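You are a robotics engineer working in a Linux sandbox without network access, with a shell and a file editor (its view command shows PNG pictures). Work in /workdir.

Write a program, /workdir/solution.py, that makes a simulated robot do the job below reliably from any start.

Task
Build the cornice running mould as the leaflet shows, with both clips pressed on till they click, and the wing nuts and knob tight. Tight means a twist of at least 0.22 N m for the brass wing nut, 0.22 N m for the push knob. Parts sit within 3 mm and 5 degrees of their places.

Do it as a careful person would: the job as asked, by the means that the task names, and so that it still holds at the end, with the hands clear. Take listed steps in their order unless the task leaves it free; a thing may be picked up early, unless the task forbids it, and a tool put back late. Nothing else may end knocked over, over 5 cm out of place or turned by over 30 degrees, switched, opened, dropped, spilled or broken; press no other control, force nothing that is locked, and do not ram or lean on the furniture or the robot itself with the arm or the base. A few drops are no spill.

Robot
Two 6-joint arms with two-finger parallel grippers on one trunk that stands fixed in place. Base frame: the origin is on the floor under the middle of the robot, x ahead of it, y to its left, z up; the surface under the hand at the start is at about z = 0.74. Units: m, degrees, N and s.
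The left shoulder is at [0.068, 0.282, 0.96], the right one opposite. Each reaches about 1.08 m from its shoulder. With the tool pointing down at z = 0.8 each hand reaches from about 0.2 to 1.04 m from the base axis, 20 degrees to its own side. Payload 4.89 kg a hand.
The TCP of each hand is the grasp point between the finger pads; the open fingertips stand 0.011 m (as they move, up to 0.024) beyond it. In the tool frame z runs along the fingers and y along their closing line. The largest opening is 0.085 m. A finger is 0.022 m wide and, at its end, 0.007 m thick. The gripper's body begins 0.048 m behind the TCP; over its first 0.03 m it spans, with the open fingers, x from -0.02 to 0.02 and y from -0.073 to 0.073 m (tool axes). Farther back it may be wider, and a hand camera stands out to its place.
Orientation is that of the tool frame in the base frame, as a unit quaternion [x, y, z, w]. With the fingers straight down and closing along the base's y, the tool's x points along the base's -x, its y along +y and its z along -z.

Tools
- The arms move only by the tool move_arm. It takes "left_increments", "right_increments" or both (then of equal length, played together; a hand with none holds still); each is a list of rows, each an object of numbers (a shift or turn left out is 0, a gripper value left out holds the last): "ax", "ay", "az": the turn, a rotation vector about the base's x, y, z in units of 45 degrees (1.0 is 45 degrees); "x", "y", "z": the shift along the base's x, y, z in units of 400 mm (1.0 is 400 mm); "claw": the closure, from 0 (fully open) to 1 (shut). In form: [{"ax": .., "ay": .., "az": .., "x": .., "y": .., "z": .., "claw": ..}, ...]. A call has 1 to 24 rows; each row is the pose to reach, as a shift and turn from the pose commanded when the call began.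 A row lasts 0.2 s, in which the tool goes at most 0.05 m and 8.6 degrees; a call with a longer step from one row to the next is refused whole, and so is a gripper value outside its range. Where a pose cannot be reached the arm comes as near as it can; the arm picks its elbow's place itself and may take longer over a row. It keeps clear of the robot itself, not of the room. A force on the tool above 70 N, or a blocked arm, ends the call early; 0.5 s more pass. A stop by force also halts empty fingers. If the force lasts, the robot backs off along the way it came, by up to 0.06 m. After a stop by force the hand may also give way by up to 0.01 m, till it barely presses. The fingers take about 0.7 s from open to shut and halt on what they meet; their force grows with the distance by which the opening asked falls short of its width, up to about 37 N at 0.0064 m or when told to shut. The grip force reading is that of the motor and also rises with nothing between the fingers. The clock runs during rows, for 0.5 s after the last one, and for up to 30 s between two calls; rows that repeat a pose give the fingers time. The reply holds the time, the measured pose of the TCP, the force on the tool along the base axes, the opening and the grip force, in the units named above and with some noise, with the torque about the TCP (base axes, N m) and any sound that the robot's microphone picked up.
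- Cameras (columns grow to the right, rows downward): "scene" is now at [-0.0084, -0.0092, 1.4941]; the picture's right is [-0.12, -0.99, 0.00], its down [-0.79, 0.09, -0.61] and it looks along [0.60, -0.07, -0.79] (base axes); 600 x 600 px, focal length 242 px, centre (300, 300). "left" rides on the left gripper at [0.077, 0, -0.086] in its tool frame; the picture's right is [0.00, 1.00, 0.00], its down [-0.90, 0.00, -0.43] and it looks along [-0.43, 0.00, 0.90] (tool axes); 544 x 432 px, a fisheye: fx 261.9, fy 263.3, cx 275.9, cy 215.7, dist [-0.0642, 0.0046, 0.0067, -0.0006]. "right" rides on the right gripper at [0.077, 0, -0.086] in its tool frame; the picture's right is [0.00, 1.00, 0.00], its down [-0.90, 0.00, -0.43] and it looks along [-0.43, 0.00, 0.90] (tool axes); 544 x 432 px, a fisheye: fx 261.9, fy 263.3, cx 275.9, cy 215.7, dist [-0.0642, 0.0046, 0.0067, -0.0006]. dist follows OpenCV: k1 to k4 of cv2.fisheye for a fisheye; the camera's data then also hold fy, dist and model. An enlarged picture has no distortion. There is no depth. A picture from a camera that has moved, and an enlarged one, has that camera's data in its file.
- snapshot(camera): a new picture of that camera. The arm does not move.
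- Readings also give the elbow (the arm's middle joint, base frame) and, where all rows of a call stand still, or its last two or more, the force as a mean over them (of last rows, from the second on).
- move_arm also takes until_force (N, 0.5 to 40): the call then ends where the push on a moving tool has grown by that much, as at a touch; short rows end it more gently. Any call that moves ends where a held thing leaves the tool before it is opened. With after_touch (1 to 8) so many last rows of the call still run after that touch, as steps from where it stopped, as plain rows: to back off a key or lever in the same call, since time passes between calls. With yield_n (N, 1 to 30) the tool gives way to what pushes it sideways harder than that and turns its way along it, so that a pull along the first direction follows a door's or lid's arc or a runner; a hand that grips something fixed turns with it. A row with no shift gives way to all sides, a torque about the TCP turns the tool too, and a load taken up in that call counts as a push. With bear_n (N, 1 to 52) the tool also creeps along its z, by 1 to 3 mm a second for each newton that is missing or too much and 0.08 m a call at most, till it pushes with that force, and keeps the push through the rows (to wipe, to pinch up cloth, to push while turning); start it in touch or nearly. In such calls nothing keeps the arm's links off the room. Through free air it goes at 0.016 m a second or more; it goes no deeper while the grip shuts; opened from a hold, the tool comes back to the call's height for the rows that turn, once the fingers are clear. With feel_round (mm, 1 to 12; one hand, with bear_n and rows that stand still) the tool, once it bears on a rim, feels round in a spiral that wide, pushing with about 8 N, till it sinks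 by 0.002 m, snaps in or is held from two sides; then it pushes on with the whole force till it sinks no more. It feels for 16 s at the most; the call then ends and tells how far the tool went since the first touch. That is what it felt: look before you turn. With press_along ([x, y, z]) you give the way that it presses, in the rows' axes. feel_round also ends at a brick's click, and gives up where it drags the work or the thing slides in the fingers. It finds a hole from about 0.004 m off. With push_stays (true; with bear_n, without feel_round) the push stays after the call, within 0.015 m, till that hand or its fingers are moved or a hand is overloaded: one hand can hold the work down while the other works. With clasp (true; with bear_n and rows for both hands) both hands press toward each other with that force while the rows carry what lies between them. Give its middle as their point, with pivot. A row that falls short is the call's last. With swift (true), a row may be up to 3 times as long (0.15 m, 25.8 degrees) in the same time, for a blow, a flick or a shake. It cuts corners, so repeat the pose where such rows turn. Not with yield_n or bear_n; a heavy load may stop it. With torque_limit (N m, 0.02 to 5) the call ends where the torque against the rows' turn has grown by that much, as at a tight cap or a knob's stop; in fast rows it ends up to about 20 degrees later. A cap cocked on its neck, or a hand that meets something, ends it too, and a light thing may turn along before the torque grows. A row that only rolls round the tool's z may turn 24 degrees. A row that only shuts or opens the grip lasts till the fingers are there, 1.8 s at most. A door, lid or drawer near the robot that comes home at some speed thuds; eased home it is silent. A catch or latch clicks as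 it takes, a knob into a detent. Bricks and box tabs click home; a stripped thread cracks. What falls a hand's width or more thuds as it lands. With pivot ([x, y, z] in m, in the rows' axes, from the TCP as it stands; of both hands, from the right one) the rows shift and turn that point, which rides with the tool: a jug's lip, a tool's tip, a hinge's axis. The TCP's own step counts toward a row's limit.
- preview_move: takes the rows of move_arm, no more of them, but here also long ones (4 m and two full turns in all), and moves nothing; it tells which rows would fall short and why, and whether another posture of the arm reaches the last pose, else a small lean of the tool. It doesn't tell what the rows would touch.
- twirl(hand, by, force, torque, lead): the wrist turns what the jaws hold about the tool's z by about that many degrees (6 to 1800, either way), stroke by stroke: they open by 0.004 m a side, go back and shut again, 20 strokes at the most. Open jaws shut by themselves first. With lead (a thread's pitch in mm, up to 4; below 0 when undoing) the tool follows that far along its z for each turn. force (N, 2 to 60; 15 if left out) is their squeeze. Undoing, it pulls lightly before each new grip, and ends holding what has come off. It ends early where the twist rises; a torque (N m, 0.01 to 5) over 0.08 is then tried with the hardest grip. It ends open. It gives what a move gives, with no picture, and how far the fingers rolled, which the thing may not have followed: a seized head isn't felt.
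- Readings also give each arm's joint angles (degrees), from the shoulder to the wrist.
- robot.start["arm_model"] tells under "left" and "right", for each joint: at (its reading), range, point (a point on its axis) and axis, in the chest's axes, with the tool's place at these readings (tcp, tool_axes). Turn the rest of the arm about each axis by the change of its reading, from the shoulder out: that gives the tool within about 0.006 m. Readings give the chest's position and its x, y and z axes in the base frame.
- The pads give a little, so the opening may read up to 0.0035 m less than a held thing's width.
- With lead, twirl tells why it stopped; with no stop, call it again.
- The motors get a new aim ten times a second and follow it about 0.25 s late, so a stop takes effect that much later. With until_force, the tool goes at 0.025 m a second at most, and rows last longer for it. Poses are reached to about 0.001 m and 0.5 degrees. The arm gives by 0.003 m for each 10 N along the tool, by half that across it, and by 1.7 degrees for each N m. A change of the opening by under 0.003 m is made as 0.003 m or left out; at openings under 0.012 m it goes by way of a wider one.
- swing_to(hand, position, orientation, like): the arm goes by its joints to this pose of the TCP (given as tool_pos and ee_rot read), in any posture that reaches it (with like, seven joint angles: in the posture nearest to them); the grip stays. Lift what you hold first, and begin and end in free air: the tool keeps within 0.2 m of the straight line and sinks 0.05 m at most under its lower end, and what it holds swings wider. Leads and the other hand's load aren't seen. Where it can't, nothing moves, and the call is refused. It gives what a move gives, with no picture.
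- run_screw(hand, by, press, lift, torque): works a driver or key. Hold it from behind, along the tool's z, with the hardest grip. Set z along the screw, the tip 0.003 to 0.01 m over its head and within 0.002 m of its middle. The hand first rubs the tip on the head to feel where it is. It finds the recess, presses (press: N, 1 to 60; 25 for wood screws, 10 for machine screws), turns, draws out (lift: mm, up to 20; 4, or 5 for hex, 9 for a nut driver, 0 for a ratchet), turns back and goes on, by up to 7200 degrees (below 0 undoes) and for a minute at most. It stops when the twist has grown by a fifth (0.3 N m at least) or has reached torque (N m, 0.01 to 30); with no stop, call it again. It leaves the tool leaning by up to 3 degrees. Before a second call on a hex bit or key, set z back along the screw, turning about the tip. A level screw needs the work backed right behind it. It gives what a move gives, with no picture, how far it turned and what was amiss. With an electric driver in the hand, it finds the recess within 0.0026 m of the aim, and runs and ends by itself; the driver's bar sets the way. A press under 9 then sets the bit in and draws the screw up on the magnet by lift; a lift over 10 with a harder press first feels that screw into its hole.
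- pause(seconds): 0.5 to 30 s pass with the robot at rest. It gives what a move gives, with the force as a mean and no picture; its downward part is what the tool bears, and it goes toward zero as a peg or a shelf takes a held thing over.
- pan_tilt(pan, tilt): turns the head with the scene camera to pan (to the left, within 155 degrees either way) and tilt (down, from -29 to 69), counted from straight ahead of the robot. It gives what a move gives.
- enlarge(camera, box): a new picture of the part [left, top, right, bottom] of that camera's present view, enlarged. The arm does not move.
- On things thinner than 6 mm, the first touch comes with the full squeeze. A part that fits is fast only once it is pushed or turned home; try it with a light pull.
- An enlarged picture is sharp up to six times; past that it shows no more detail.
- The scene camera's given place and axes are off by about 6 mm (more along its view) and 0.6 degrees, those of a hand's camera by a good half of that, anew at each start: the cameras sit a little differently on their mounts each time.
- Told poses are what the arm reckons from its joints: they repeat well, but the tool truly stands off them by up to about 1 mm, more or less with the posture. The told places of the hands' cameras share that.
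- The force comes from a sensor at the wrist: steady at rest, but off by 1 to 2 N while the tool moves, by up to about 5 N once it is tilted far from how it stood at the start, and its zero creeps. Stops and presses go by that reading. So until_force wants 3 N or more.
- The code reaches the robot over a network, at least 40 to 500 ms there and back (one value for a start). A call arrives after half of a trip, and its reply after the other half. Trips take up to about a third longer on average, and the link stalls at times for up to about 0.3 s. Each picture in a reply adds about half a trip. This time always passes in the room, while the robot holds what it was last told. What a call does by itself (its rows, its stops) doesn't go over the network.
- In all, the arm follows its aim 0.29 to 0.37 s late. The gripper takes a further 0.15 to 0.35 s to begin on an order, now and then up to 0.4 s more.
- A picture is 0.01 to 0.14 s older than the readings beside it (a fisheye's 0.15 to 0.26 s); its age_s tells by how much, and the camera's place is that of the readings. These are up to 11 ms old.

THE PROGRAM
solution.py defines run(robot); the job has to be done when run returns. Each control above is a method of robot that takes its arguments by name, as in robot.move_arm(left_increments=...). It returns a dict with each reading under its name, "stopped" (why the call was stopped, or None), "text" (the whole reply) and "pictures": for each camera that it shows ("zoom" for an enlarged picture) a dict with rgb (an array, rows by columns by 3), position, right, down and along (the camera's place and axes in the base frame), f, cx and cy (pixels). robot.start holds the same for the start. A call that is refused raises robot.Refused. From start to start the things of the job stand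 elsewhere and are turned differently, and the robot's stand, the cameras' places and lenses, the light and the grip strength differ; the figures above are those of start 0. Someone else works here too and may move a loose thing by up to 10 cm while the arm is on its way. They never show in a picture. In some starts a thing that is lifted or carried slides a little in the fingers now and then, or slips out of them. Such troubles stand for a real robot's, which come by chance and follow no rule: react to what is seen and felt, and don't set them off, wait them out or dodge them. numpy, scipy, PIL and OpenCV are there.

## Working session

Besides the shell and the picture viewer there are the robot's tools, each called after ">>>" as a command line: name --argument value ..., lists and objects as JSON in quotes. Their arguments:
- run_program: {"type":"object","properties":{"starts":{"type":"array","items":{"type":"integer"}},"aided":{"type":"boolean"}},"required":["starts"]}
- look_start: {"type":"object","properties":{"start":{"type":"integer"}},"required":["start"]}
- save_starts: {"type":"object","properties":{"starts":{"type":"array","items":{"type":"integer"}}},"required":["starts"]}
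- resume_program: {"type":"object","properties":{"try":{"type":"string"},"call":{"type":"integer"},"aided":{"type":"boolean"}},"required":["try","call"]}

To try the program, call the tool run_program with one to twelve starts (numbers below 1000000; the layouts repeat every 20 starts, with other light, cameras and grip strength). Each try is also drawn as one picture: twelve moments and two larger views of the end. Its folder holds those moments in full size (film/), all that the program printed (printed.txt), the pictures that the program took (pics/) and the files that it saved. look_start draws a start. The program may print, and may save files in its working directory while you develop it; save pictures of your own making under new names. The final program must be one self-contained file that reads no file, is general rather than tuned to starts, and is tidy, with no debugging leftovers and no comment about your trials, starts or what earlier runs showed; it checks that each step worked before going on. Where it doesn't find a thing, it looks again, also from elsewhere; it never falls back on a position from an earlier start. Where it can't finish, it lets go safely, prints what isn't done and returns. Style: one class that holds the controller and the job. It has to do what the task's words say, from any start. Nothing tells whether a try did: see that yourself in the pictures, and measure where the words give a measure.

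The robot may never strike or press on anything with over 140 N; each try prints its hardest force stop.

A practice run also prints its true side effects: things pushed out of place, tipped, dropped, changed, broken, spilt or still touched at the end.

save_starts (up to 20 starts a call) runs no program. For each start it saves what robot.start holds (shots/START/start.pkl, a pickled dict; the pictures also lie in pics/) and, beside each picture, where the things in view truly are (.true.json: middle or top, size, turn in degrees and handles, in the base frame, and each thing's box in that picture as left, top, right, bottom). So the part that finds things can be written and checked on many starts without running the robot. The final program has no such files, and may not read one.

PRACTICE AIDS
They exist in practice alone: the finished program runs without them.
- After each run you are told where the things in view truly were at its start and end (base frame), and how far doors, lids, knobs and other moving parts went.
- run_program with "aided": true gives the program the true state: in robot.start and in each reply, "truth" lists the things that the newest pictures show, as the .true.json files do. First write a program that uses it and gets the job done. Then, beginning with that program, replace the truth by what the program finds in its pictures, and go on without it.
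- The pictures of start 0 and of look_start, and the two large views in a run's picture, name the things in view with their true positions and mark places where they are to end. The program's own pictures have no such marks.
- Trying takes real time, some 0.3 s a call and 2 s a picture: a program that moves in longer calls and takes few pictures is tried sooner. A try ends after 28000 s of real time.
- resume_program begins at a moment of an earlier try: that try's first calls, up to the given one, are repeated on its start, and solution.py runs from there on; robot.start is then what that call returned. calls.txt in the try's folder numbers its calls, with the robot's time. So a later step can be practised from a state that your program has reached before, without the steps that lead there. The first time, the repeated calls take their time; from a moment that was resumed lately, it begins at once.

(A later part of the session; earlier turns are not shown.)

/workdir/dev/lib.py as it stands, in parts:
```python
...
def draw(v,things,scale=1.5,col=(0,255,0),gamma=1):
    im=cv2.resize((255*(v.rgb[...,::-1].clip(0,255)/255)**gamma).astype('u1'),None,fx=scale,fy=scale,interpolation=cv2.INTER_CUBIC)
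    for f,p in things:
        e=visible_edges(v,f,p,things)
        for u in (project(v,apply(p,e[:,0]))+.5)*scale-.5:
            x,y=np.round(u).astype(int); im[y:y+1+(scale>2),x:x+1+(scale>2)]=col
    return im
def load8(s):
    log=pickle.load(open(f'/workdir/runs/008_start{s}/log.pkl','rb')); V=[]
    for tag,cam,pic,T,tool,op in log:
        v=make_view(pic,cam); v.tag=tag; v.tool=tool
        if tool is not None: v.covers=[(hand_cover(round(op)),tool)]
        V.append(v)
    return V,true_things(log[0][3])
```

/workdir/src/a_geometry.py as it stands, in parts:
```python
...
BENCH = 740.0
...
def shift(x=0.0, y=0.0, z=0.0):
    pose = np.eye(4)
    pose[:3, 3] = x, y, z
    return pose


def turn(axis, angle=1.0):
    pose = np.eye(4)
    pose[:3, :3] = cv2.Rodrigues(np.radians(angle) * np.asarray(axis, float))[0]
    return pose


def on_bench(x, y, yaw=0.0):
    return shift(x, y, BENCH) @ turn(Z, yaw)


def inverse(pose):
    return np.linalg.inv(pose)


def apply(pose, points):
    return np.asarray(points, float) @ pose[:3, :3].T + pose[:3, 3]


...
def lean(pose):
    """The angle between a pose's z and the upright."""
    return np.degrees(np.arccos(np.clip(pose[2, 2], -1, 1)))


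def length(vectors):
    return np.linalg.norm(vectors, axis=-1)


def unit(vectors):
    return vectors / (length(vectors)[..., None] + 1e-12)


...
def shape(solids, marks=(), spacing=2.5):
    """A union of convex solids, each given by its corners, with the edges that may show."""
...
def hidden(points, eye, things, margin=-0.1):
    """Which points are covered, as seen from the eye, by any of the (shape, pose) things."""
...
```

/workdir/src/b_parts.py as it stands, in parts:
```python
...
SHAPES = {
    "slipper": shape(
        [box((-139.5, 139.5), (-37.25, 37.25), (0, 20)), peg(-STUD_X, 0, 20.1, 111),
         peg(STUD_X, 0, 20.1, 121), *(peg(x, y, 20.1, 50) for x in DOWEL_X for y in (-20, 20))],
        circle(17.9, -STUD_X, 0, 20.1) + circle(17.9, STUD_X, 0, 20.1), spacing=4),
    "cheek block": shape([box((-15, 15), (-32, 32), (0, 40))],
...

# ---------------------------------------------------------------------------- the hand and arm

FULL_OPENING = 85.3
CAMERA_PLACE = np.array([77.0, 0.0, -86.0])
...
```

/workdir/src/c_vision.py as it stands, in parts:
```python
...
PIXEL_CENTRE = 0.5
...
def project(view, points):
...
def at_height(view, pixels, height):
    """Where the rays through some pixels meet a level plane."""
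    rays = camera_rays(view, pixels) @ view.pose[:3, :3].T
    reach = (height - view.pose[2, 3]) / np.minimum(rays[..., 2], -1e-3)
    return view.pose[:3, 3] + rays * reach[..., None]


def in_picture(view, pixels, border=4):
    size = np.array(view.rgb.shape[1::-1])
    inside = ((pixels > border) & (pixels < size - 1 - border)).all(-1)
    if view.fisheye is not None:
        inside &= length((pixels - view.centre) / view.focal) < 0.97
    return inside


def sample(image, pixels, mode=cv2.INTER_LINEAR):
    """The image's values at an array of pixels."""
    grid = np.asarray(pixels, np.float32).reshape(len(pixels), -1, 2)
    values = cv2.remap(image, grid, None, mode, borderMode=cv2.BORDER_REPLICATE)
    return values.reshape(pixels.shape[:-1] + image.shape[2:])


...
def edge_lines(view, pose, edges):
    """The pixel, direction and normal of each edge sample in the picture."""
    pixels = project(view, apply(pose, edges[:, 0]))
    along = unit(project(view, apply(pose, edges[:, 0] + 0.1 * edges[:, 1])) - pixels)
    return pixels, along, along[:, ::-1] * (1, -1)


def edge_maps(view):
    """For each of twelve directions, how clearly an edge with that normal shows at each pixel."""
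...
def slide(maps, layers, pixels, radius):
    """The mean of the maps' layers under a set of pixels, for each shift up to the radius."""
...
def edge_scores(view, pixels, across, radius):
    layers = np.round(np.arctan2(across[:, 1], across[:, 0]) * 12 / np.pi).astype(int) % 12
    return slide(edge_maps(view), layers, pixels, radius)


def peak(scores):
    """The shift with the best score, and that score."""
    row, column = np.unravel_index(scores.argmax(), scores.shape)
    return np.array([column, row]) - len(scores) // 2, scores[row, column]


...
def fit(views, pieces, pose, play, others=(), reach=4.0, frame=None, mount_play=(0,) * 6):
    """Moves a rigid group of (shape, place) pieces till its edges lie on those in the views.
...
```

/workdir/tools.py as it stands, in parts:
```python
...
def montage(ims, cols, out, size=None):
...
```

```bash
cd /workdir && cat src/c_vision.py && cat dev/lib.py && cat tools.py
```

```text
# ---------------------------------------------------------------------------- cameras

def make_view(picture, camera):
    """A picture with its lens and its camera's pose (x right, y down, z along the view)."""
    told = np.eye(4)
    axes = np.array([picture["right"], picture["down"], picture["along"]], float).T
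    told[:3, :3] = Rotation.from_matrix(axes).as_matrix()
    told[:3, 3] = 1000 * np.array(picture["position"], float)
    focal = np.array([picture["f"], picture.get("fy", picture["f"])], float)
    return SimpleNamespace(
        camera=camera, told=told, pose=told, focal=focal, covers=[], cache={},
        centre=np.array([picture["cx"], picture["cy"]], float) - PIXEL_CENTRE,
        fisheye=picture["dist"] if picture.get("model") == "fisheye" else None,
        rgb=cv2.GaussianBlur(np.asarray(picture["rgb"], np.float32), (0, 0), 0.6))


PIXEL_CENTRE = 0.5


def distort(view, angle):
    return angle * (1 + sum(k * angle ** (2 * i + 2) for i, k in enumerate(view.fisheye)))


def project(view, points):
    local = (np.asarray(points, float) - view.pose[:3, 3]) @ view.pose[:3, :3]
    if view.fisheye is None:
        scale = 1 / np.maximum(local[..., 2], 1e-3)
    else:
        aside = length(local[..., :2]) + 1e-9
        scale = distort(view, np.minimum(np.arctan2(aside, local[..., 2]), 1.6)) / aside
    return local[..., :2] * scale[..., None] * view.focal + view.centre


def camera_rays(view, pixels):
    """The unit rays through some pixels, in the camera's axes."""
    flat = (np.asarray(pixels, float) - view.centre) / view.focal
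    depth = np.ones(flat.shape[:-1])
    if view.fisheye is not None:
        angles = np.linspace(0, 1.6, 800)
        angle = np.interp(length(flat), distort(view, angles), angles)
        flat, depth = unit(flat) * np.sin(angle)[..., None], np.cos(angle)
    return unit(np.concatenate([flat, np.asarray(depth)[..., None]], -1))


def at_height(view, pixels, height):
    """Where the rays through some pixels meet a level plane."""
    rays = camera_rays(view, pixels) @ view.pose[:3, :3].T
    reach = (height - view.pose[2, 3]) / np.minimum(rays[..., 2], -1e-3)
    return view.pose[:3, 3] + rays * reach[..., None]


def in_picture(view, pixels, border=4):
    size = np.array(view.rgb.shape[1::-1])
    inside = ((pixels > border) & (pixels < size - 1 - border)).all(-1)
    if view.fisheye is not None:
        inside &= length((pixels - view.centre) / view.focal) < 0.97
    return inside


def sample(image, pixels, mode=cv2.INTER_LINEAR):
    """The image's values at an array of pixels."""
    grid = np.asarray(pixels, np.float32).reshape(len(pixels), -1, 2)
    values = cv2.remap(image, grid, None, mode, borderMode=cv2.BORDER_REPLICATE)
    return values.reshape(pixels.shape[:-1] + image.shape[2:])


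# ---------------------------------------------------------------------------- fitting edges

def visible_edges(view, form, pose, others=()):
    """The edge samples of a shape that show in a view, in the shape's own frame."""
    eye = view.pose[:3, 3]
    sight = unit(apply(inverse(pose), eye) - form.edges[:, 0])
    facing = np.einsum("nkj,nj->nk", form.edges[:, 2:], sight)
    outline = (facing[:, 0] > 0) != (facing[:, 1] > 0)
    edges = form.edges[outline | (form.sharp & (facing.min(1) > 0.12))]
    points = apply(pose, edges[:, 0])
    shown = in_picture(view, project(view, points))
    shown &= ~hidden(points, eye, [(form, pose), *others])
    shown &= ~hidden(points, eye, view.covers, margin=1.5)
    return edges[shown, :2]


def edge_lines(view, pose, edges):
    """The pixel, direction and normal of each edge sample in the picture."""
    pixels = project(view, apply(pose, edges[:, 0]))
    along = unit(project(view, apply(pose, edges[:, 0] + 0.1 * edges[:, 1])) - pixels)
    return pixels, along, along[:, ::-1] * (1, -1)


def edge_maps(view):
    """For each of twelve directions, how clearly an edge with that normal shows at each pixel."""
    if "edges" not in view.cache:
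        smooth = cv2.GaussianBlur(view.rgb, (0, 0), 0.6)
        dx, dy = (cv2.Sobel(smooth, cv2.CV_32F, *order, scale=1 / 8) for order in ((1, 0), (0, 1)))
        xx, yy, xy = (dx * dx).sum(2), (dy * dy).sum(2), (dx * dy).sum(2)
        power = np.hypot(xx - yy, 2 * xy) / (3 + 0.06 * length(smooth)) ** 2
        clarity = power / (0.4 + 0.5 * power + 0.5 * cv2.dilate(power, np.ones((3, 3))))
        angle = np.arctan2(2 * xy, xx - yy)
        view.cache["edges"] = np.array([
            255 * clarity * np.maximum(0, np.cos(angle - k * np.pi / 6)) ** 2 for k in range(12)
        ]).astype(np.uint8)
    return view.cache["edges"]


def slide(maps, layers, pixels, radius):
    """The mean of the maps' layers under a set of pixels, for each shift up to the radius."""
    total = np.zeros((2 * radius + 1, 2 * radius + 1), np.float32)
    for layer, (u, v) in zip(layers, np.round(pixels).astype(int).tolist()):
        left, top = max(0, radius - u), max(0, radius - v)
        window = maps[layer, v - radius + top:v + radius + 1, u - radius + left:u + radius + 1]
        total[top:top + window.shape[0], left:left + window.shape[1]] += window
    return total / (255 * len(pixels))


def edge_scores(view, pixels, across, radius):
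    layers = np.round(np.arctan2(across[:, 1], across[:, 0]) * 12 / np.pi).astype(int) % 12
    return slide(edge_maps(view), layers, pixels, radius)


def peak(scores):
    """The shift with the best score, and that score."""
    row, column = np.unravel_index(scores.argmax(), scores.shape)
    return np.array([column, row]) - len(scores) // 2, scores[row, column]


def best_shift(view, lines, radius):
    """The shift of the picture that lays some edge lines best on its edges."""
    pixels, _, across = (np.vstack(column) for column in zip(*lines))
    rows, columns = np.mgrid[-radius:radius + 1, -radius:radius + 1]
    nearness = 1 - 0.15 * (rows ** 2 + columns ** 2) / radius ** 2
    scores = cv2.GaussianBlur(edge_scores(view, pixels, across, radius), (0, 0), 0.8)
    return peak(scores * nearness)[0]


def seek_edges(view, pixels, along, across, reach):
    """Looks for each edge within reach (pixels) across it.

    Gives the plane through the camera and the edge found, how far off it lay and how clear it is.
    """
    steps = np.arange(-np.ceil(reach) - 2, np.ceil(reach) + 2.1, 0.5)
    line = pixels[:, None] + steps[:, None] * across[:, None]
    profile = sum(sample(view.rgb, line + k * along[:, None], cv2.INTER_CUBIC)
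                  for k in (-1.5, 0, 1.5)) / 3
    slope = length(profile[:, 2:] - profile[:, :-2])
    contrast = (slope / (3 + 0.06 * length(profile[:, 1:-1])))[:, 1:-1]
    before, here, after = slope[:, :-2], slope[:, 1:-1], slope[:, 2:]
    clarity = np.where((here > before) & (here >= after), contrast ** 2 / (0.5 + contrast ** 2), 0)
    best = (clarity * np.exp(-0.5 * (steps[2:-2] / reach) ** 2)).argmax(1)
    pick = np.arange(len(best)), best
    bend = np.minimum(before[pick] - 2 * here[pick] + after[pick], -1e-6)
    offset = steps[2:-2][best] + np.clip(0.25 * (before[pick] - after[pick]) / bend, -0.25, 0.25)
    found = pixels + offset[:, None] * across
    planes = unit(np.cross(camera_rays(view, found - along), camera_rays(view, found + along)))
    return planes, offset, clarity[pick]


def nudge(frame, step):
    """The motion by a step (shift, then rotation vector) given in a frame."""
    return frame @ shift(*step[:3]) @ turn(step[3:]) @ inverse(frame)


def leverage(frame, points, normals):
    """How far points move along their normals for each unit of a step in a frame."""
    arms = np.cross(points - frame[:3, 3], normals)
    return np.hstack([normals @ frame[:3, :3], np.radians(arms @ frame[:3, :3])])


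def fit(views, pieces, pose, play, others=(), reach=4.0, frame=None, mount_play=(0,) * 6):
    """Moves a rigid group of (shape, place) pieces till its edges lie on those in the views.

    play tells how far the group may be off along and about the axes of the frame (level, at
    its middle, if left out). With mount_play, the camera's place on its mount is fitted too.
    Gives the pose, the mount's correction, and the number of edge samples and their share found.
    """
    if frame is None:
        frame = shift(*apply(pose @ pieces[0][1], pieces[0][0].middle))
    scale = np.concatenate([play, mount_play])
    state, start, mount = np.zeros(12), pose, np.eye(4)
    for stage, width in enumerate((3, 3, 2.5, 2, 1.5, 1.5)):
        normal, pull, support, count = np.eye(12), -state, 0.0, 0
        moved = [moved_view(view, mount) for view in views]
        placed = [(form, pose @ place) for form, place in pieces]
        if stage in (0, 2):
            shown = [[visible_edges(view, *piece, placed[:i] + placed[i + 1:] + list(others))
                      for i, piece in enumerate(placed)] for view in moved]
        for view, groups in zip(moved, shown):
            groups = [(at, edges) for (_, at), edges in zip(placed, groups) if len(edges)]
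            if not groups:
                continue
            points = np.vstack([apply(at, edges[:, 0]) for at, edges in groups])
            lines = [edge_lines(view, *group) for group in groups]
            pixels, along, across = (np.vstack(column) for column in zip(*lines))
            density = view.focal[0] / length(points - view.pose[:3, 3])
            grain = max(1.0, 0.25 * np.median(density))
            if stage == 0:
                pixels = pixels + best_shift(view, lines, int(reach * np.median(density)) + 1)
            span = width * grain
            planes, offset, clarity = seek_edges(view, pixels, along, across, span)
            normals = planes @ view.pose[:3, :3].T * density[:, None]
            miss = ((points - view.pose[:3, 3]) * normals).sum(1)
            rates = scale * np.hstack([leverage(frame, points, normals),
                                       -leverage(view.pose, points, normals)])
            weight = clarity ** 2 / (1 + (offset / (0.5 * span)) ** 2) ** 2 / span ** 2
            normal += rates.T @ (rates * weight[:, None])
            pull -= rates.T @ (weight * miss)
            support += (clarity * np.exp(-0.5 * (offset / grain) ** 2)).sum()
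            count += len(points)
        state = state + np.linalg.solve(normal, pull)
        pose = nudge(frame, (state * scale)[:6]) @ start
        mount = nudge(np.eye(4), (state * scale)[6:])
    doubt = (np.sqrt(np.diag(np.linalg.inv(normal))) * scale)[:6]
    return SimpleNamespace(pose=pose, mount=mount, support=support / max(count, 1), count=count,
                           doubt=doubt)


def moved_view(view, mount):
    return SimpleNamespace(**{**vars(view), "pose": view.pose @ mount})
import pickle,time,sys,glob,json,os
for _f in sorted(glob.glob('/workdir/src/[a-z]_*.py')): exec(compile(open(_f).read(),_f,'exec'))
sys.path.insert(0,'/workdir')
from tools import montage
np.set_printoptions(precision=2,suppress=True,linewidth=170)
KIND={'mould slipper':'slipper','cheek block':'cheek block','mould stock':'stock','zinc cornice profile':'zinc profile','packing piece':'packing piece','red pillar':'red pillar','green pillar':'green pillar','brace':'brace','saddle clip':'clip','brass wing nut':'wing nut','push knob':'knob'}
def true_things(T):
    out=[]
    for t in T:
        if t['name'] in KIND:
            k=KIND[t['name']]
            out.append((k,shift(*1000*np.array(t['centre']))@turn(Z,t['yaw'])@shift(*-SHAPES[k].middle),t['tilt']))
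    return out
def draw(v,things,scale=1.5,col=(0,255,0),gamma=1):
    im=cv2.resize((255*(v.rgb[...,::-1].clip(0,255)/255)**gamma).astype('u1'),None,fx=scale,fy=scale,interpolation=cv2.INTER_CUBIC)
    for f,p in things:
        e=visible_edges(v,f,p,things)
        for u in (project(v,apply(p,e[:,0]))+.5)*scale-.5:
            x,y=np.round(u).astype(int); im[y:y+1+(scale>2),x:x+1+(scale>2)]=col
    return im
def load8(s):
    log=pickle.load(open(f'/workdir/runs/008_start{s}/log.pkl','rb')); V=[]
    for tag,cam,pic,T,tool,op in log:
        v=make_view(pic,cam); v.tag=tag; v.tool=tool
        if tool is not None: v.covers=[(hand_cover(round(op)),tool)]
        V.append(v)
    return V,true_things(log[0][3])
import cv2, numpy as np, json, pickle, glob, sys
def montage(ims, cols, out, size=None):
    ims=[cv2.imread(i) if isinstance(i,str) else i for i in ims]
    if size: ims=[cv2.resize(i,size,interpolation=cv2.INTER_CUBIC) for i in ims]
    h=max(i.shape[0] for i in ims); w=max(i.shape[1] for i in ims)
    rows=(len(ims)+cols-1)//cols
    M=np.zeros((rows*h,cols*w,3),np.uint8)
    for k,i in enumerate(ims):
        M[k//cols*h:k//cols*h+i.shape[0],k%cols*w:k%cols*w+i.shape[1]]=i
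    cv2.imwrite(out,M)
if __name__=='__main__':
    montage(sys.argv[3:],int(sys.argv[2]),sys.argv[1])
```

View /workdir/tmp/leaf.png

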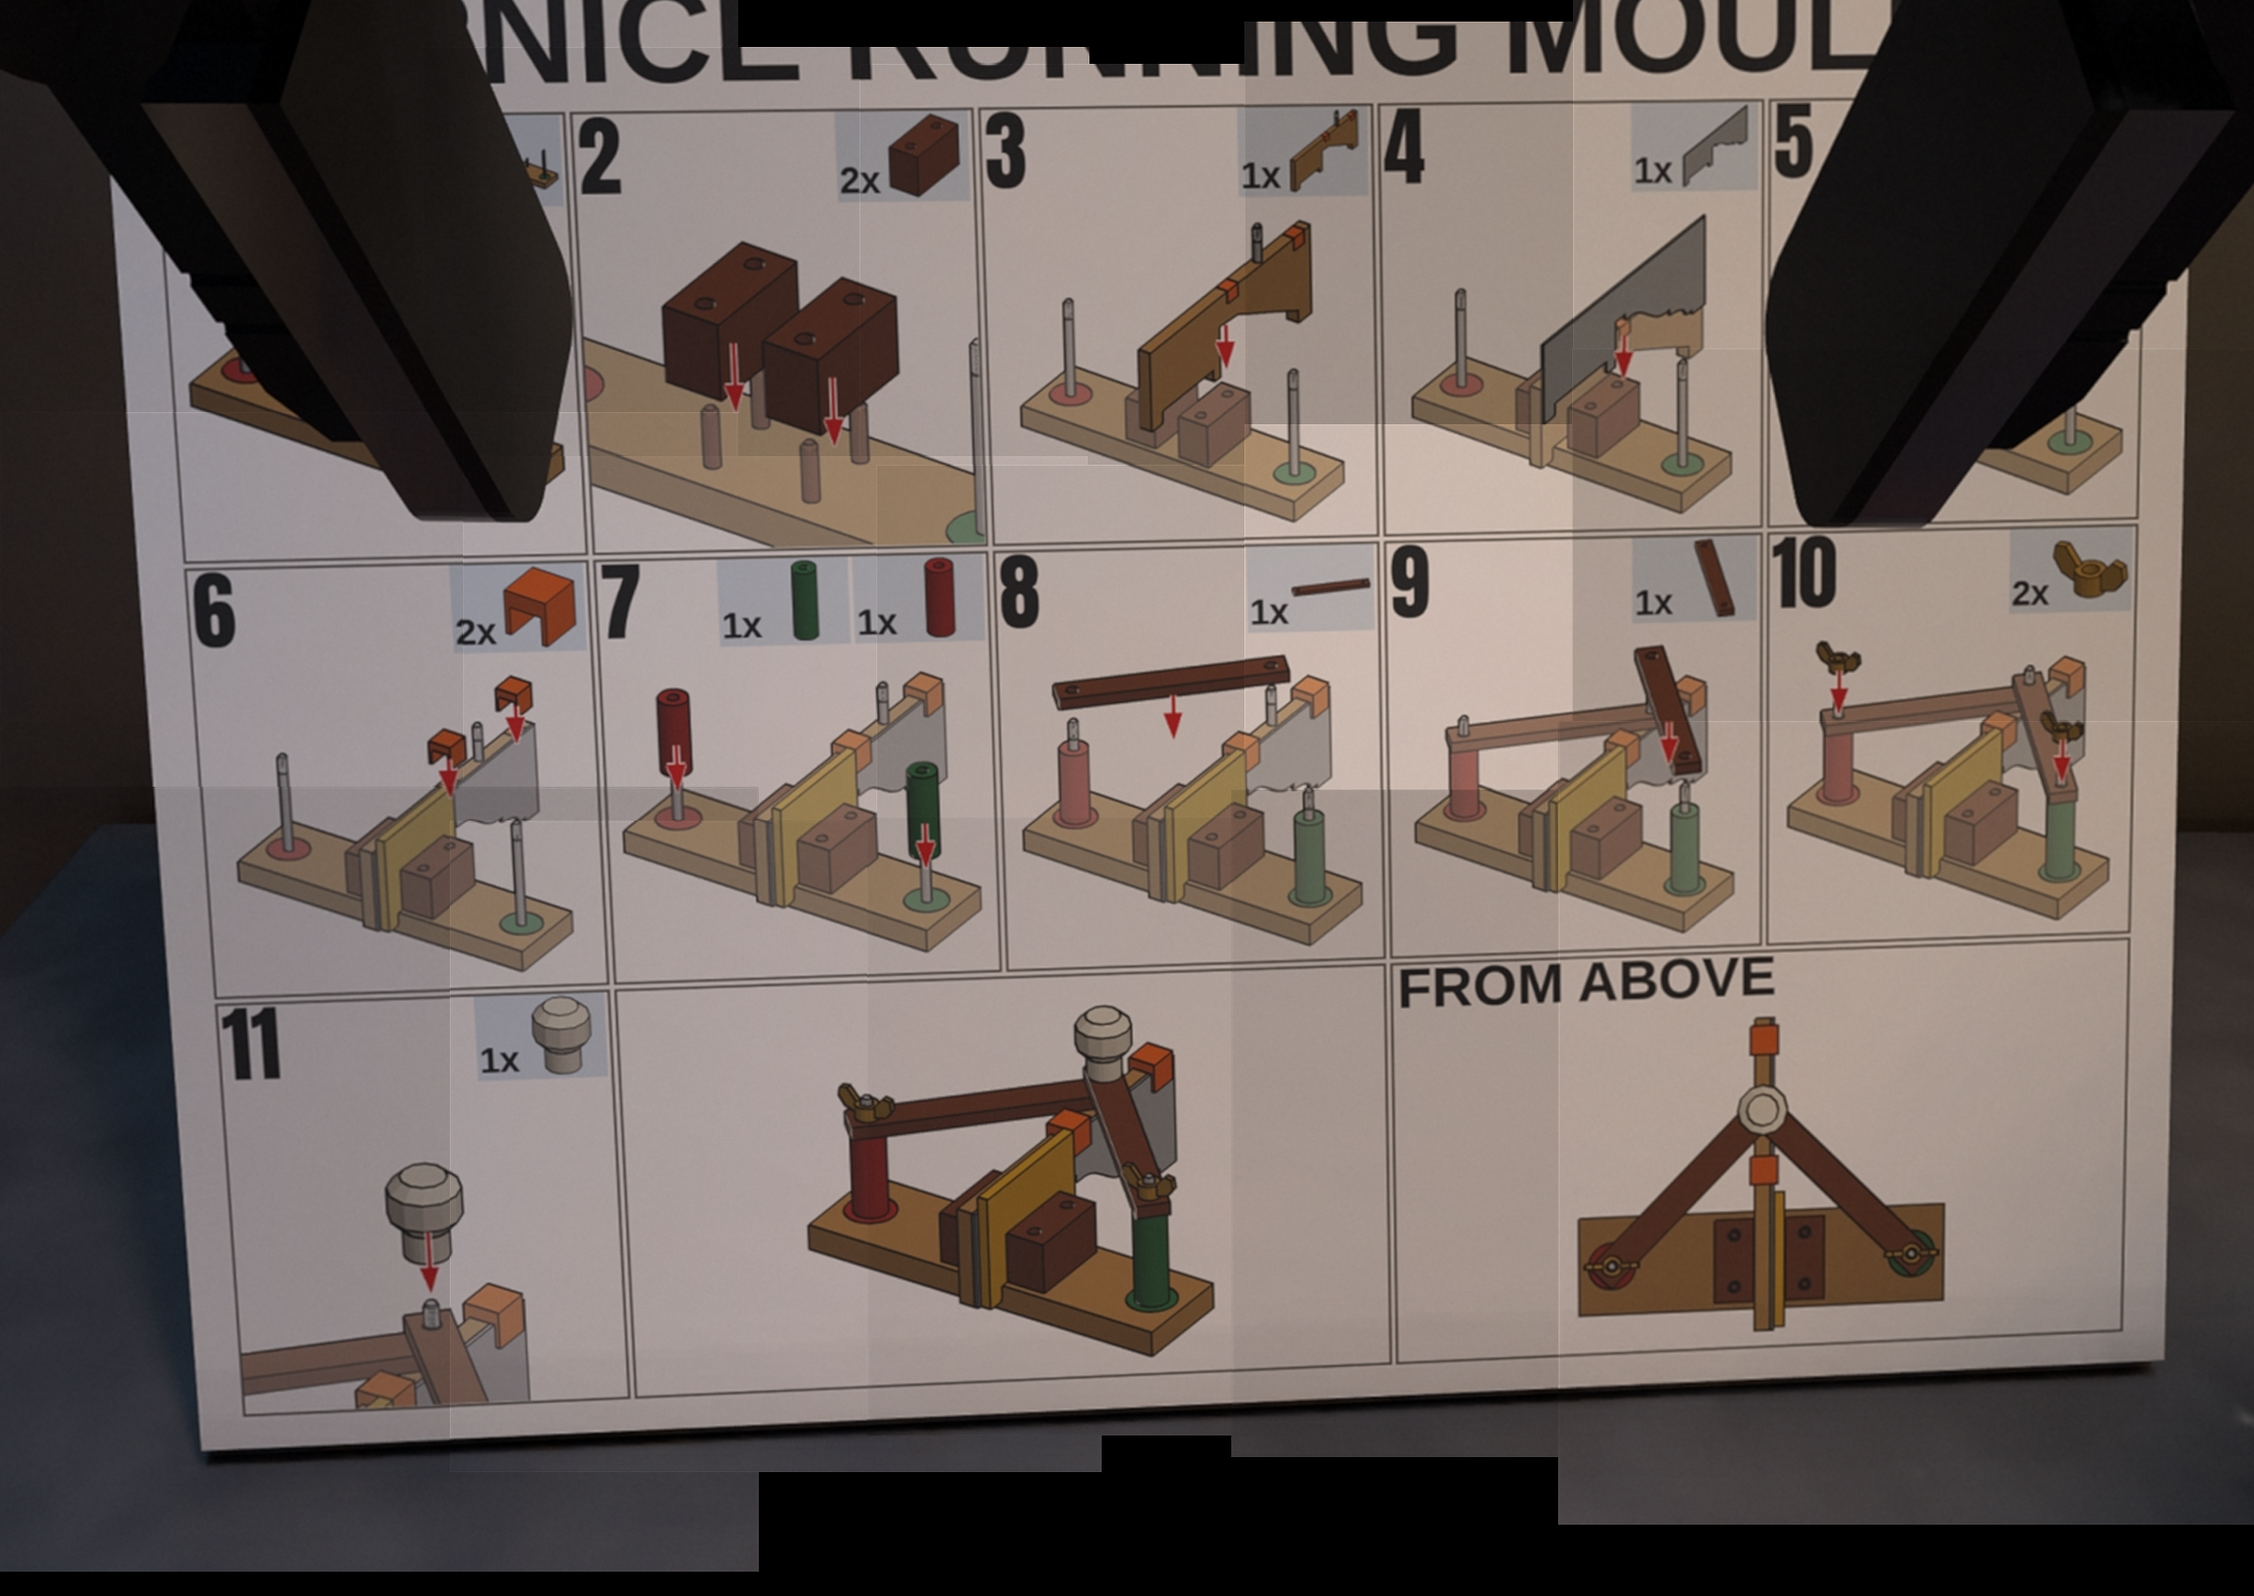

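```bash
cd /workdir && cat dev/base0.py | head -70; ls runs shots/0 shots/0/pics; python3 - <<'E'
import json
T=json.load(open('shots/0/pics/000_scene.true.json')) if __import__('os').path.exists('shots/0/pics/000_scene.true.json') else None
print(T if T is None else [ (t['name']) for t in (T if isinstance(T,list) else T['things'])])
print((T if isinstance(T,list) else T['things'])[0])
E
```

```text
import numpy as np, cv2, pickle
from scipy.spatial.transform import Rotation as Rot
DOWN=np.array([[-1.,0,0],[0,1,0],[0,0,-1]])
def rz(a): return Rot.from_euler('z',a,degrees=True).as_matrix()
def ry(a): return Rot.from_euler('y',a,degrees=True).as_matrix()
def rx(a): return Rot.from_euler('x',a,degrees=True).as_matrix()
def project(p,P):
    P=np.atleast_2d(P)-np.array(p['position'])
    c=P@np.array([p['right'],p['down'],p['along']]).T
    if p.get('model')=='fisheye':
        r=np.hypot(c[:,0],c[:,1])+1e-12; th=np.arctan2(r,c[:,2]); k=p['dist']
        d=th*(1+k[0]*th**2+k[1]*th**4+k[2]*th**6+k[3]*th**8)/r
    else: d=1/c[:,2]
    return np.stack([c[:,0]*d*p['f']+p['cx'],c[:,1]*d*p.get('fy',p['f'])+p['cy']],1)
class B:
    def __init__(s,robot):
        s.r=robot; s.st=robot.start; s.log=[]; s.cam=dict(robot.start.get('pictures',{}))
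    def upd(s,r,tag=''):
        if 'left_tool_pos' in r: s.st=r
        s.cam.update(r.get('pictures') or {})
        s.log.append((tag,r)); return r
    def pose(s,h): return np.array(s.st[h+'_tool_pos']),Rot.from_quat(s.st[h+'_ee_rot']).as_matrix()
    def go(s,h,p=None,R=None,claw=None,step=0.04,hold=0,**kw):
        p0,R0=s.pose(h)
        d=np.zeros(3) if p is None else np.array(p)-p0
        w=np.zeros(3) if R is None else Rot.from_matrix(R@R0.T).as_rotvec(degrees=True)
        n=max(1,int(np.ceil(max(np.linalg.norm(d)/step,np.linalg.norm(w)/8))))
        k0=0
        while k0<n:
            m=min(24-hold,n-k0); rows=[]
            for k in range(1,m+1):
                a=k/n
                row=dict(zip(['x','y','z','ax','ay','az'],map(float,list(d*a/0.4)+list(w*a/45))))
                if claw is not None: row['claw']=claw
                rows.append(row)
            rows+=[rows[-1]]*hold
            r=s.upd(s.r.move_arm(**{h+'_increments':rows},**kw),'move'); k0+=m
            if r['stopped']: print('STOP',r['stopped']); break
        return r
    def snap(s,c): return s.upd(s.r.snapshot(camera=c),'snap')
    def zoom(s,c,P,size,tag='zoom'):
        u,v=project(s.cam[c],P)[0]
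        W,H=(600,600) if c=='scene' else (544,432)
        u=int(np.clip(u-size/2,0,W-size)); v=int(np.clip(v-size/2,0,H-size))
        return s.upd(s.r.enlarge(camera=c,box=[u,v,u+size,v+size]),tag)
    def save(s): pickle.dump(s.log,open('log.pkl','wb'))
runs:
001_start0
003_start0
004_start0
005_start0
006_start0
007_start0
008_start20
008_start21
008_start22
008_start23
008_start24
008_start26
008_start27
008_start29
008_start31
008_start33
008_start34
008_start37
009_start6

shots/0:
pics
start.pkl

shots/0/pics:
000_left.json
000_left.png
000_left.true.json
000_right.json
000_right.png
000_right.true.json
000_scene.json
000_scene.png
000_scene.true.json
['mould slipper', 'cheek block', 'cheek block', 'mould stock', 'zinc cornice profile', 'packing piece', 'red pillar', 'brace', 'green pillar', 'brace', 'saddle clip', 'saddle clip', 'brass wing nut', 'brass wing nut', 'push knob', 'running mould leaflet']
{'name': 'mould slipper', 'centre': [0.294, 0.014, 0.8], 'size': [0.28, 0.075, 0.121], 'yaw': 108.0, 'tilt': 0, 'foot_top_z': [0.74, 0.861], 'box': [236, 336, 326, 396]}
```

```bash
cd /workdir && python3 - <<'E'
exec(open('dev/lib.py').read())
ims=[]
for s in (20,22,29,37):
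    V,T=load8(s)
    ims+=[v.rgb[...,::-1].astype('u1') for v in V if v.tag=='zoom']
montage(ims,6,'tmp/a.png',size=(330,330))
E
```

```text
(no output)
```

View /workdir/tmp/a.png

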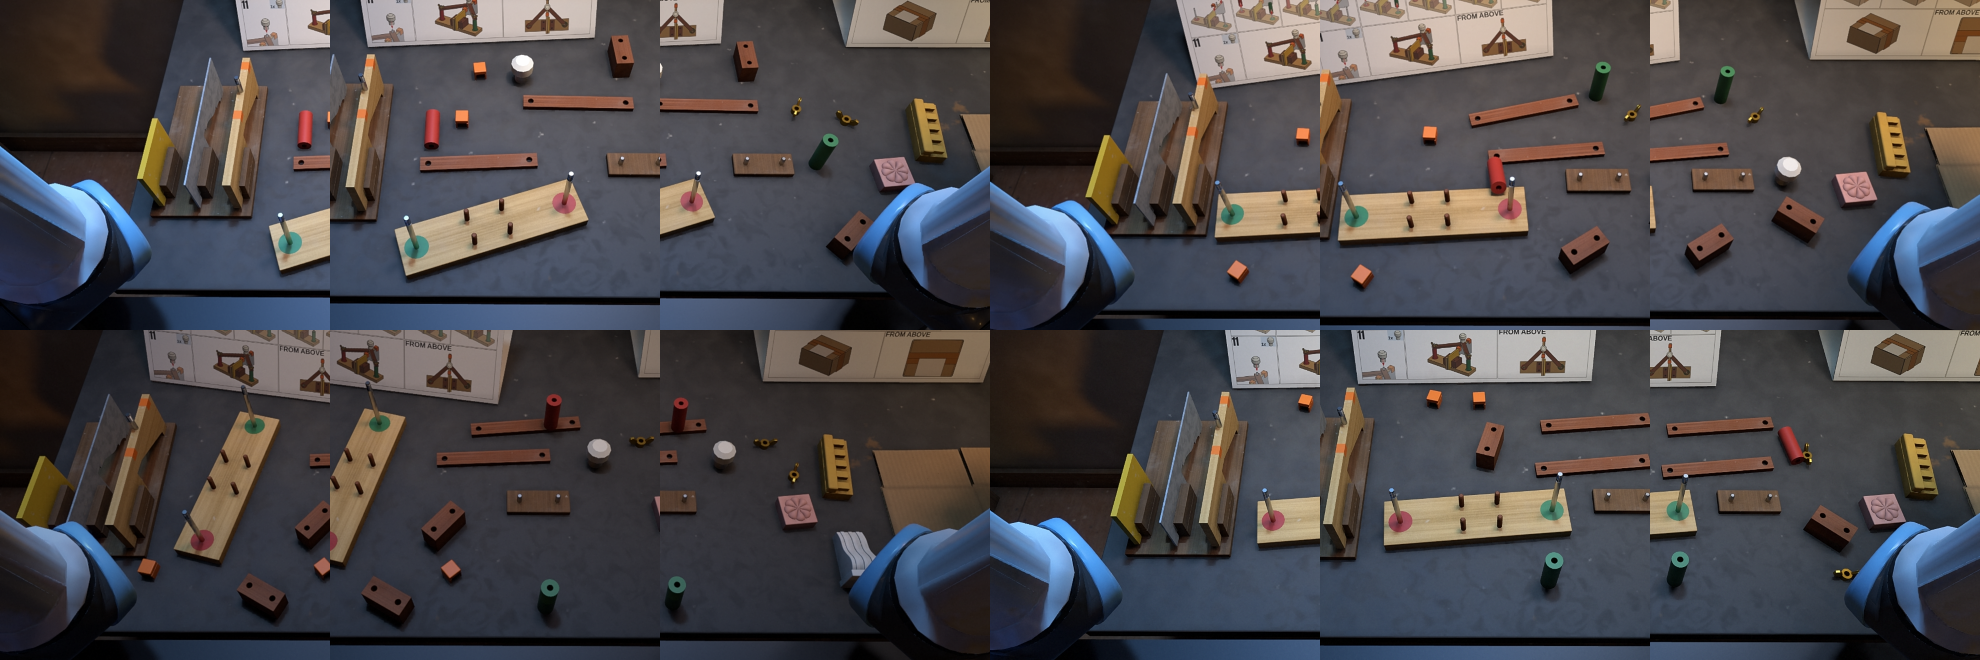

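```bash
cd /workdir && python3 - <<'E'
s=open('src/b_parts.py').read()
marker='\n\n# ---------------------------------------------------------------------------- the hand and arm'
add='''

def make_kind(name, count, colour, repeat, grips, tips=(), reversible=False, raised=0.0):
    """What is known of a kind of part.

    colour gives the ranges of its hue and saturation and its least brightness against the
    bench; it looks the same when turned by repeat. Each grip is a point between the pads, the
    fingers' turn about the upright and the width. tips are the turns with which it may lie.
    """
    form = SHAPES[name]
    rests = [turn(*tip) @ shift(*-form.middle) for tip in ((Z, 0), *tips)]
    rests = [shift(z=-apply(rest, form.corners)[:, 2].min()) @ rest for rest in rests]
    rests[0] = shift(z=raised) @ rests[0]
    flips = [shift(*form.middle) @ turn(X, angle) @ shift(*-form.middle)
             for angle in (0, 180)[:1 + reversible]]
    return SimpleNamespace(name=name, form=form, count=count, colour=colour, repeat=repeat,
                           grips=grips, rests=rests, flips=flips)


WOOD, BROWN = (18, 75, 0.08, 0.85, 0.9), (-8, 27, 0.22, 1.1, 0)
FLAT = ((Y, 90), (Y, -90))
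KINDS = {kind.name: kind for kind in (
    make_kind("slipper", 1, WOOD, 360, [((x, 0, 12), 0, 74.5) for x in (0, 8, -8)]),
    make_kind("stock", 1, WOOD, 360, [((0, 64, 68), 90, 12)], FLAT, raised=12),
    make_kind("packing piece", 1, (34, 68, 0.45, 1.1, 0), 180, [((0, 0, 95), 90, 8)], FLAT[:1],
              raised=20),
    make_kind("zinc profile", 1, None, 360, [((0, 62, 85), 90, 2.4)], FLAT, raised=12),
    make_kind("brace", 2, BROWN, 180, [((x, 0, 10.5), 0, 24) for x in (0, 15, -15, 30, -30)],
              [(X, 90)], True),
    make_kind("cheek block", 2, BROWN, 180, [((0, 0, 27), 90, 30), ((0, 0, 27), 0, 64)],
              [(Y, 90), (X, 90)], True),
    make_kind("red pillar", 1, (-18, 11, 0.33, 1.1, 0), 0,
              [((0, 0, z), 0, 24) for z in (48, 58, 36, 24)], [(Y, 90)], True),
    make_kind("green pillar", 1, (80, 182, 0.17, 1.1, 0), 0,
              [((0, 0, z), 0, 24) for z in (58, 68, 44, 28)], [(Y, 90)], True),
    make_kind("knob", 1, (-400, 400, -1, 0.36, 1.25), 30, [((0, 0, 32), 15, 36.7)],
              [(X, 180), (X, 74)]),
    make_kind("clip", 2, (4, 42, 0.28, 1.1, 0.7), 180,
              [((0, 0, 13), 90, 20.4), ((0, 0, 13), 0, 21.4)], [(X, 180), (Y, 90), (X, 90)]),
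    make_kind("wing nut", 2, (27, 72, 0.15, 1.1, 0), 180,
              [((0, 0, 10.5), 0, 16), ((0, 0, 15), 90, 42)], [(X, 108)]))}
'''
s=s.replace(marker,'\n'+add+marker[0:],1).replace('}\n\n\n\ndef make_kind','}\n\n\ndef make_kind')
open('src/b_parts.py','w').write(s)
E
cat > src/d_finding.py <<'E'


# ---------------------------------------------------------------------------- finding parts

CELL = 3.0
GRID = np.stack(np.meshgrid(np.arange(170, 800, CELL), np.arange(-630, 630, CELL), BENCH,
                            indexing="ij"), -1)[:, :, 0]


def within(values, low, high, softness):
    return np.clip(np.minimum(values - low, high - values) / softness + 0.5, 0, 1)


def tones(view):
    """The hue, the saturation and the brightness against the bench of each pixel."""
    if "tones" not in view.cache:
        hue, saturation, value = cv2.split(cv2.cvtColor(view.rgb, cv2.COLOR_RGB2HSV))
        pixels = project(view, GRID[10:-50:3, 60:-60:3])
        level = sample(value, pixels)[in_picture(view, pixels)]
        view.cache["tones"] = ((hue + 90) % 360 - 90, saturation,
                               value / (np.median(level if level.size else value) + 1))
    return view.cache["tones"]


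def colour_map(view, colour):
    hue, saturation, brightness = tones(view)
    return (within(hue, *colour[:2], 6) * within(saturation, *colour[2:4], 0.1)
            * within(brightness, colour[4], 99, 0.3))


def silhouette(view, things, margin=0):
    """The pixels that some (shape, pose) things cover."""
    mask = np.zeros(view.rgb.shape[:2], np.uint8)
    for form, pose in things:
        for corners in form.solids:
            pixels = project(view, apply(pose, corners)).clip(-2000, 2000).round()
            cv2.fillConvexPoly(mask, cv2.convexHull(pixels.astype(np.int32)), 1)
    return cv2.dilate(mask, np.ones((2 * margin + 1, 2 * margin + 1), np.uint8))


def on_grid(view, image, height=0.0):
    """An image as it lies on a level plane over the bench; zero outside the picture."""
    pixels = project(view, GRID + height * Z)
    return sample(np.float32(image), pixels) * in_picture(view, pixels)


def blobs(chart, size, count):
    """The places and turns where a chart over the bench best shows a patch of a given size."""
    half = int(max(size) / 2 / CELL) + 6
    dx, dy = CELL * np.mgrid[-half:half + 1, -half:half + 1]
    yaws = np.linspace(0, 180, 1 + int(abs(size[0] - size[1]) / 4), endpoint=False)
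    responses = []
    for c, s in zip(np.cos(np.radians(yaws)), np.sin(np.radians(yaws))):
        out = np.maximum(abs(c * dx + s * dy) - size[0] / 2, abs(c * dy - s * dx) - size[1] / 2)
        patch, ring = out < 1, (out > 6) & (out < 16)
        responses.append(cv2.filter2D(chart, -1, patch / patch.sum() - 0.8 * ring / ring.sum()))
    best, found = np.max(responses, 0), []
    while len(found) < count and best.max() > 0.08:
        cell = np.unravel_index(best.argmax(), best.shape)
        found.append((*GRID[cell][:2], yaws[np.argmax([r[cell] for r in responses])]))
        best[length(GRID - GRID[cell]) < max(22, 0.25 * max(size))] = 0
    return found


def colour_match(view, colours, form, pose):
    """How well a shape's silhouette holds a colour that its surroundings lack."""
    inside = silhouette(view, [(form, pose)])
    ring = silhouette(view, [(form, pose)], 7) - silhouette(view, [(form, pose)], 3)
    return cv2.mean(colours, inside)[0] - 0.6 * cv2.mean(colours, ring)[0]


def best_match(view, form, poses, reach):
    """Of some poses, each free to slide by the reach, the one that lies best on edges."""
    if "wide edges" not in view.cache:
        view.cache["wide edges"] = np.array([
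            layer // 2 + cv2.dilate(layer, np.ones((3, 3))) // 2 for layer in edge_maps(view)])
    best = 0, poses[0]
    for pose in poses:
        edges = visible_edges(view, form, pose)
        if len(edges) > 20:
            middle = apply(pose, form.middle)
            radius = int(reach * view.focal[0] / length(middle - view.pose[:3, 3])) + 1
            pixels, _, across = edge_lines(view, pose, edges)
            step, score = peak(edge_scores(view.cache["wide edges"], pixels, across, radius))
            if score > best[0]:
                there = at_height(view, project(view, middle) + step, middle[2])
                best = score, shift(*there - middle) @ pose
    return best[1]


def sightings(view, kind, rests, known):
    """The (score, pose) of each place in a view that looks like a kind of part."""
    colours = colour_map(view, kind.colour) * (1 - silhouette(view, known + view.covers, 1))
    found = []
    for rest in rests:
        corners = apply(rest, kind.form.corners)
        size = np.ptp(corners, axis=0)
        chart = on_grid(view, colours, np.median(apply(rest, kind.form.solids[0])[:, 2]))
        for x, y, yaw in blobs(chart, size[:2], 3 + 2 * kind.count):
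            span = 360 if lean(rest) > 1 else max(kind.repeat, 1)
            turns = np.arange(0, span, 15 if size.max() < 50 else 10)
            if size.max() > 100:
                turns = np.add.outer(np.arange(0, span, 180), np.arange(-6, 7, 1.5)).ravel()
            poses = [on_bench(x, y, yaw + angle) @ rest for angle in turns]
            pose = best_match(view, kind.form, poses, 8 + 0.12 * size.max())
            result = fit([view], [(kind.form, np.eye(4))], pose, (4, 4, 0, 0, 0, 6), known, 2,
                         mount_play=(0, 0, view.depth_play, 0, 0, 0))
            shown = result.count / max(len(outline_edges(view, kind.form, result.pose)), 1)
            match = max(colour_match(view, colours, kind.form, result.pose), 0)
            found.append((result.support * (match * min(shown, 1)) ** 0.5, result.pose))
    return found
E
python3 - <<'E'
s=open('/workdir/src/c_vision.py').read()
old=s[s.index('def visible_edges'):s.index('def edge_lines')]
new='''def outline_edges(view, form, pose):
    """The edge samples of a shape that face a camera, in the shape's own frame."""
    eye = view.pose[:3, 3]
    sight = unit(apply(inverse(pose), eye) - form.edges[:, 0])
    facing = np.einsum("nkj,nj->nk", form.edges[:, 2:], sight)
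    outline = (facing[:, 0] > 0) != (facing[:, 1] > 0)
    edges = form.edges[outline | (form.sharp & (facing.min(1) > 0.12)), :2]
    return edges[~hidden(apply(pose, edges[:, 0]), eye, [(form, pose)])]


def visible_edges(view, form, pose, others=()):
    """Those of them that show in the picture."""
    edges = outline_edges(view, form, pose)
    points = apply(pose, edges[:, 0])
    return edges[in_picture(view, project(view, points))
                 & ~hidden(points, view.pose[:3, 3], others)
                 & ~hidden(points, view.pose[:3, 3], view.covers, margin=1.5)]


'''
s=s.replace(old,new)
s=s.replace('''def edge_scores(view, pixels, across, radius):
    layers = np.round(np.arctan2(across[:, 1], across[:, 0]) * 12 / np.pi).astype(int) % 12
    return slide(edge_maps(view), layers, pixels, radius)


''','')
s=s.replace('''def slide(maps, layers, pixels, radius):
    """The mean of the maps' layers under a set of pixels, for each shift up to the radius."""
''','''def edge_scores(maps, pixels, across, radius):
    """How well edge samples lie on the edge maps, for each shift up to the radius."""
    layers = np.round(np.arctan2(across[:, 1], across[:, 0]) * 12 / np.pi).astype(int) % 12
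''')
s=s.replace('edge_scores(view, pixels, across, radius), (0, 0), 0.8)','edge_scores(edge_maps(view), pixels, across, radius), (0, 0), 0.8)')
s=s.replace('covers=[], cache={},','covers=[], cache={}, depth_play=8,').replace(' - PIXEL_CENTRE,',' - 0.5,').replace('PIXEL_CENTRE = 0.5\n\n\n','')
open('/workdir/src/c_vision.py','w').write(s)
E
cat > dev/t4.py <<'E'
exec(open('/workdir/dev/lib.py').read())
cv2.setNumThreads(1)
for s in map(int,sys.argv[1:]):
    V,T=load8(s); Z3=[v for v in V if v.tag=='zoom']; known=[]; t0=time.time(); out=[]
    for kind in KINDS.values():
        if kind.colour is None: continue
        rests=kind.rests if 'pillar' in kind.name else kind.rests[:1]
        c=sorted([x for v in Z3 for x in sightings(v,kind,rests,known)],key=lambda x:-x[0])
        tr=[apply(p,kind.form.middle) for k,p,_ in T if k==kind.name]
        good=[max([sc for sc,p in c if length(apply(p,kind.form.middle)-t)<32]+[0]) for t in tr]
        bad=max([sc for sc,p in c if min([length(apply(p,kind.form.middle)-t) for t in tr]+[999])>max(32,kind.form.radius)]+[0])
        for t in tr:
            known+=[(kind.form,p) for sc,p in c if length(apply(p,kind.form.middle)-t)<32][:1]
        out.append(f"{kind.name[:4]} {'/'.join('%d'%(100*g) for g in good)}|{100*bad:.0f}")
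    print(s,' '.join(out),'%.0fs'%(time.time()-t0))
    montage([draw(v,known,1.2) for v in Z3],3,f'tmp/d{s}.png')
E
export OMP_NUM_THREADS=1 OPENBLAS_NUM_THREADS=1; python3 dev/t4.py 20 21 22 23 24 26 > tmp/o1 & OMP_NUM_THREADS=1 OPENBLAS_NUM_THREADS=1 python3 dev/t4.py 27 29 31 33 34 37; wait; cat tmp/o1
```

```text
27 slip 78|20 stoc 69|14 pack 78|24 brac 87/76|50 chee 82/89|30 red  80|16 gree 78|20 knob 60|26 clip 70/64|45 wing 80/76|35 9s
29 slip 77|19 stoc 71|17 pack 50|25 brac 89/84|49 chee 80/84|31 red  65|46 gree 83|21 knob 59|25 clip 57/72|49 wing 65/72|31 9s
31 slip 83|23 stoc 75|17 pack 78|22 brac 93/91|49 chee 57/86|32 red  88|30 gree 93|50 knob 64|39 clip 70/79|46 wing 86/79|30 10s
33 slip 79|21 stoc 73|16 pack 33|24 brac 85/87|48 chee 87/90|27 red  86|17 gree 88|30 knob 70|25 clip 68/88|46 wing 52/78|38 10s
34 slip 76|20 stoc 70|16 pack 78|26 brac 77/85|52 chee 86/87|34 red  89|26 gree 40|13 knob 59|26 clip 72/62|44 wing 76/80|36 10s
37 slip 78|19 stoc 65|14 pack 69|22 brac 87/89|40 chee 67/91|25 red  87|22 gree 86|18 knob 0|36 clip 74/68|41 wing 0/0|38 10s
20 slip 78|20 stoc 71|14 pack 76|19 brac 89/88|50 chee 70/87|27 red  82|20 gree 86|50 knob 59|36 clip 67/58|40 wing 0/78|35 9s
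21 slip 74|21 stoc 58|17 pack 71|21 brac 83/82|52 chee 80/77|30 red  81|18 gree 80|27 knob 53|34 clip 61/74|39 wing 74/0|38 9s
22 slip 73|19 stoc 63|15 pack 75|22 brac 76/88|50 chee 81/87|29 red  34|18 gree 86|29 knob 60|34 clip 67/77|45 wing 75/0|33 10s
23 slip 74|19 stoc 74|18 pack 33|24 brac 90/90|45 chee 91/92|31 red  91|19 gree 90|32 knob 70|28 clip 71/84|48 wing 82/83|37 10s
24 slip 78|22 stoc 71|18 pack 77|28 brac 88/88|48 chee 79/84|33 red  89|34 gree 86|12 knob 64|27 clip 72/75|45 wing 76/65|34 10s
26 slip 80|21 stoc 76|19 pack 53|28 brac 89/89|47 chee 87/91|29 red  88|25 gree 77|20 knob 71|30 clip 20/70|43 wing 68/78|38 10s
```

```bash
cd /workdir && python3 - <<'E'
exec(open('dev/lib.py').read())
montage([f'tmp/d{s}.png' for s in (37,22,34)],1,'tmp/a.png',size=(1650,550))
for s in (37,20,21,22,26):
    V,T=load8(s); print(s,[(k,p[:2,3].round()) for k,p,_ in T if k in('knob','wing nut')], len(T))
E
```

```text
37 [('wing nut', array([ 496., -331.])), ('wing nut', array([ 279., -351.])), ('knob', array([ 259., -415.]))] 15
20 [('wing nut', array([ 520., -294.])), ('wing nut', array([ 497., -378.])), ('knob', array([587., -36.]))] 15
21 [('wing nut', array([ 388., -356.])), ('wing nut', array([ 243., -290.])), ('knob', array([ 586., -381.]))] 15
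22 [('wing nut', array([ 533., -241.])), ('wing nut', array([ 249., -380.])), ('knob', array([ 411., -272.]))] 15
26 [('wing nut', array([311.,  37.])), ('wing nut', array([ 558., -253.])), ('knob', array([ 332., -143.]))] 15
```

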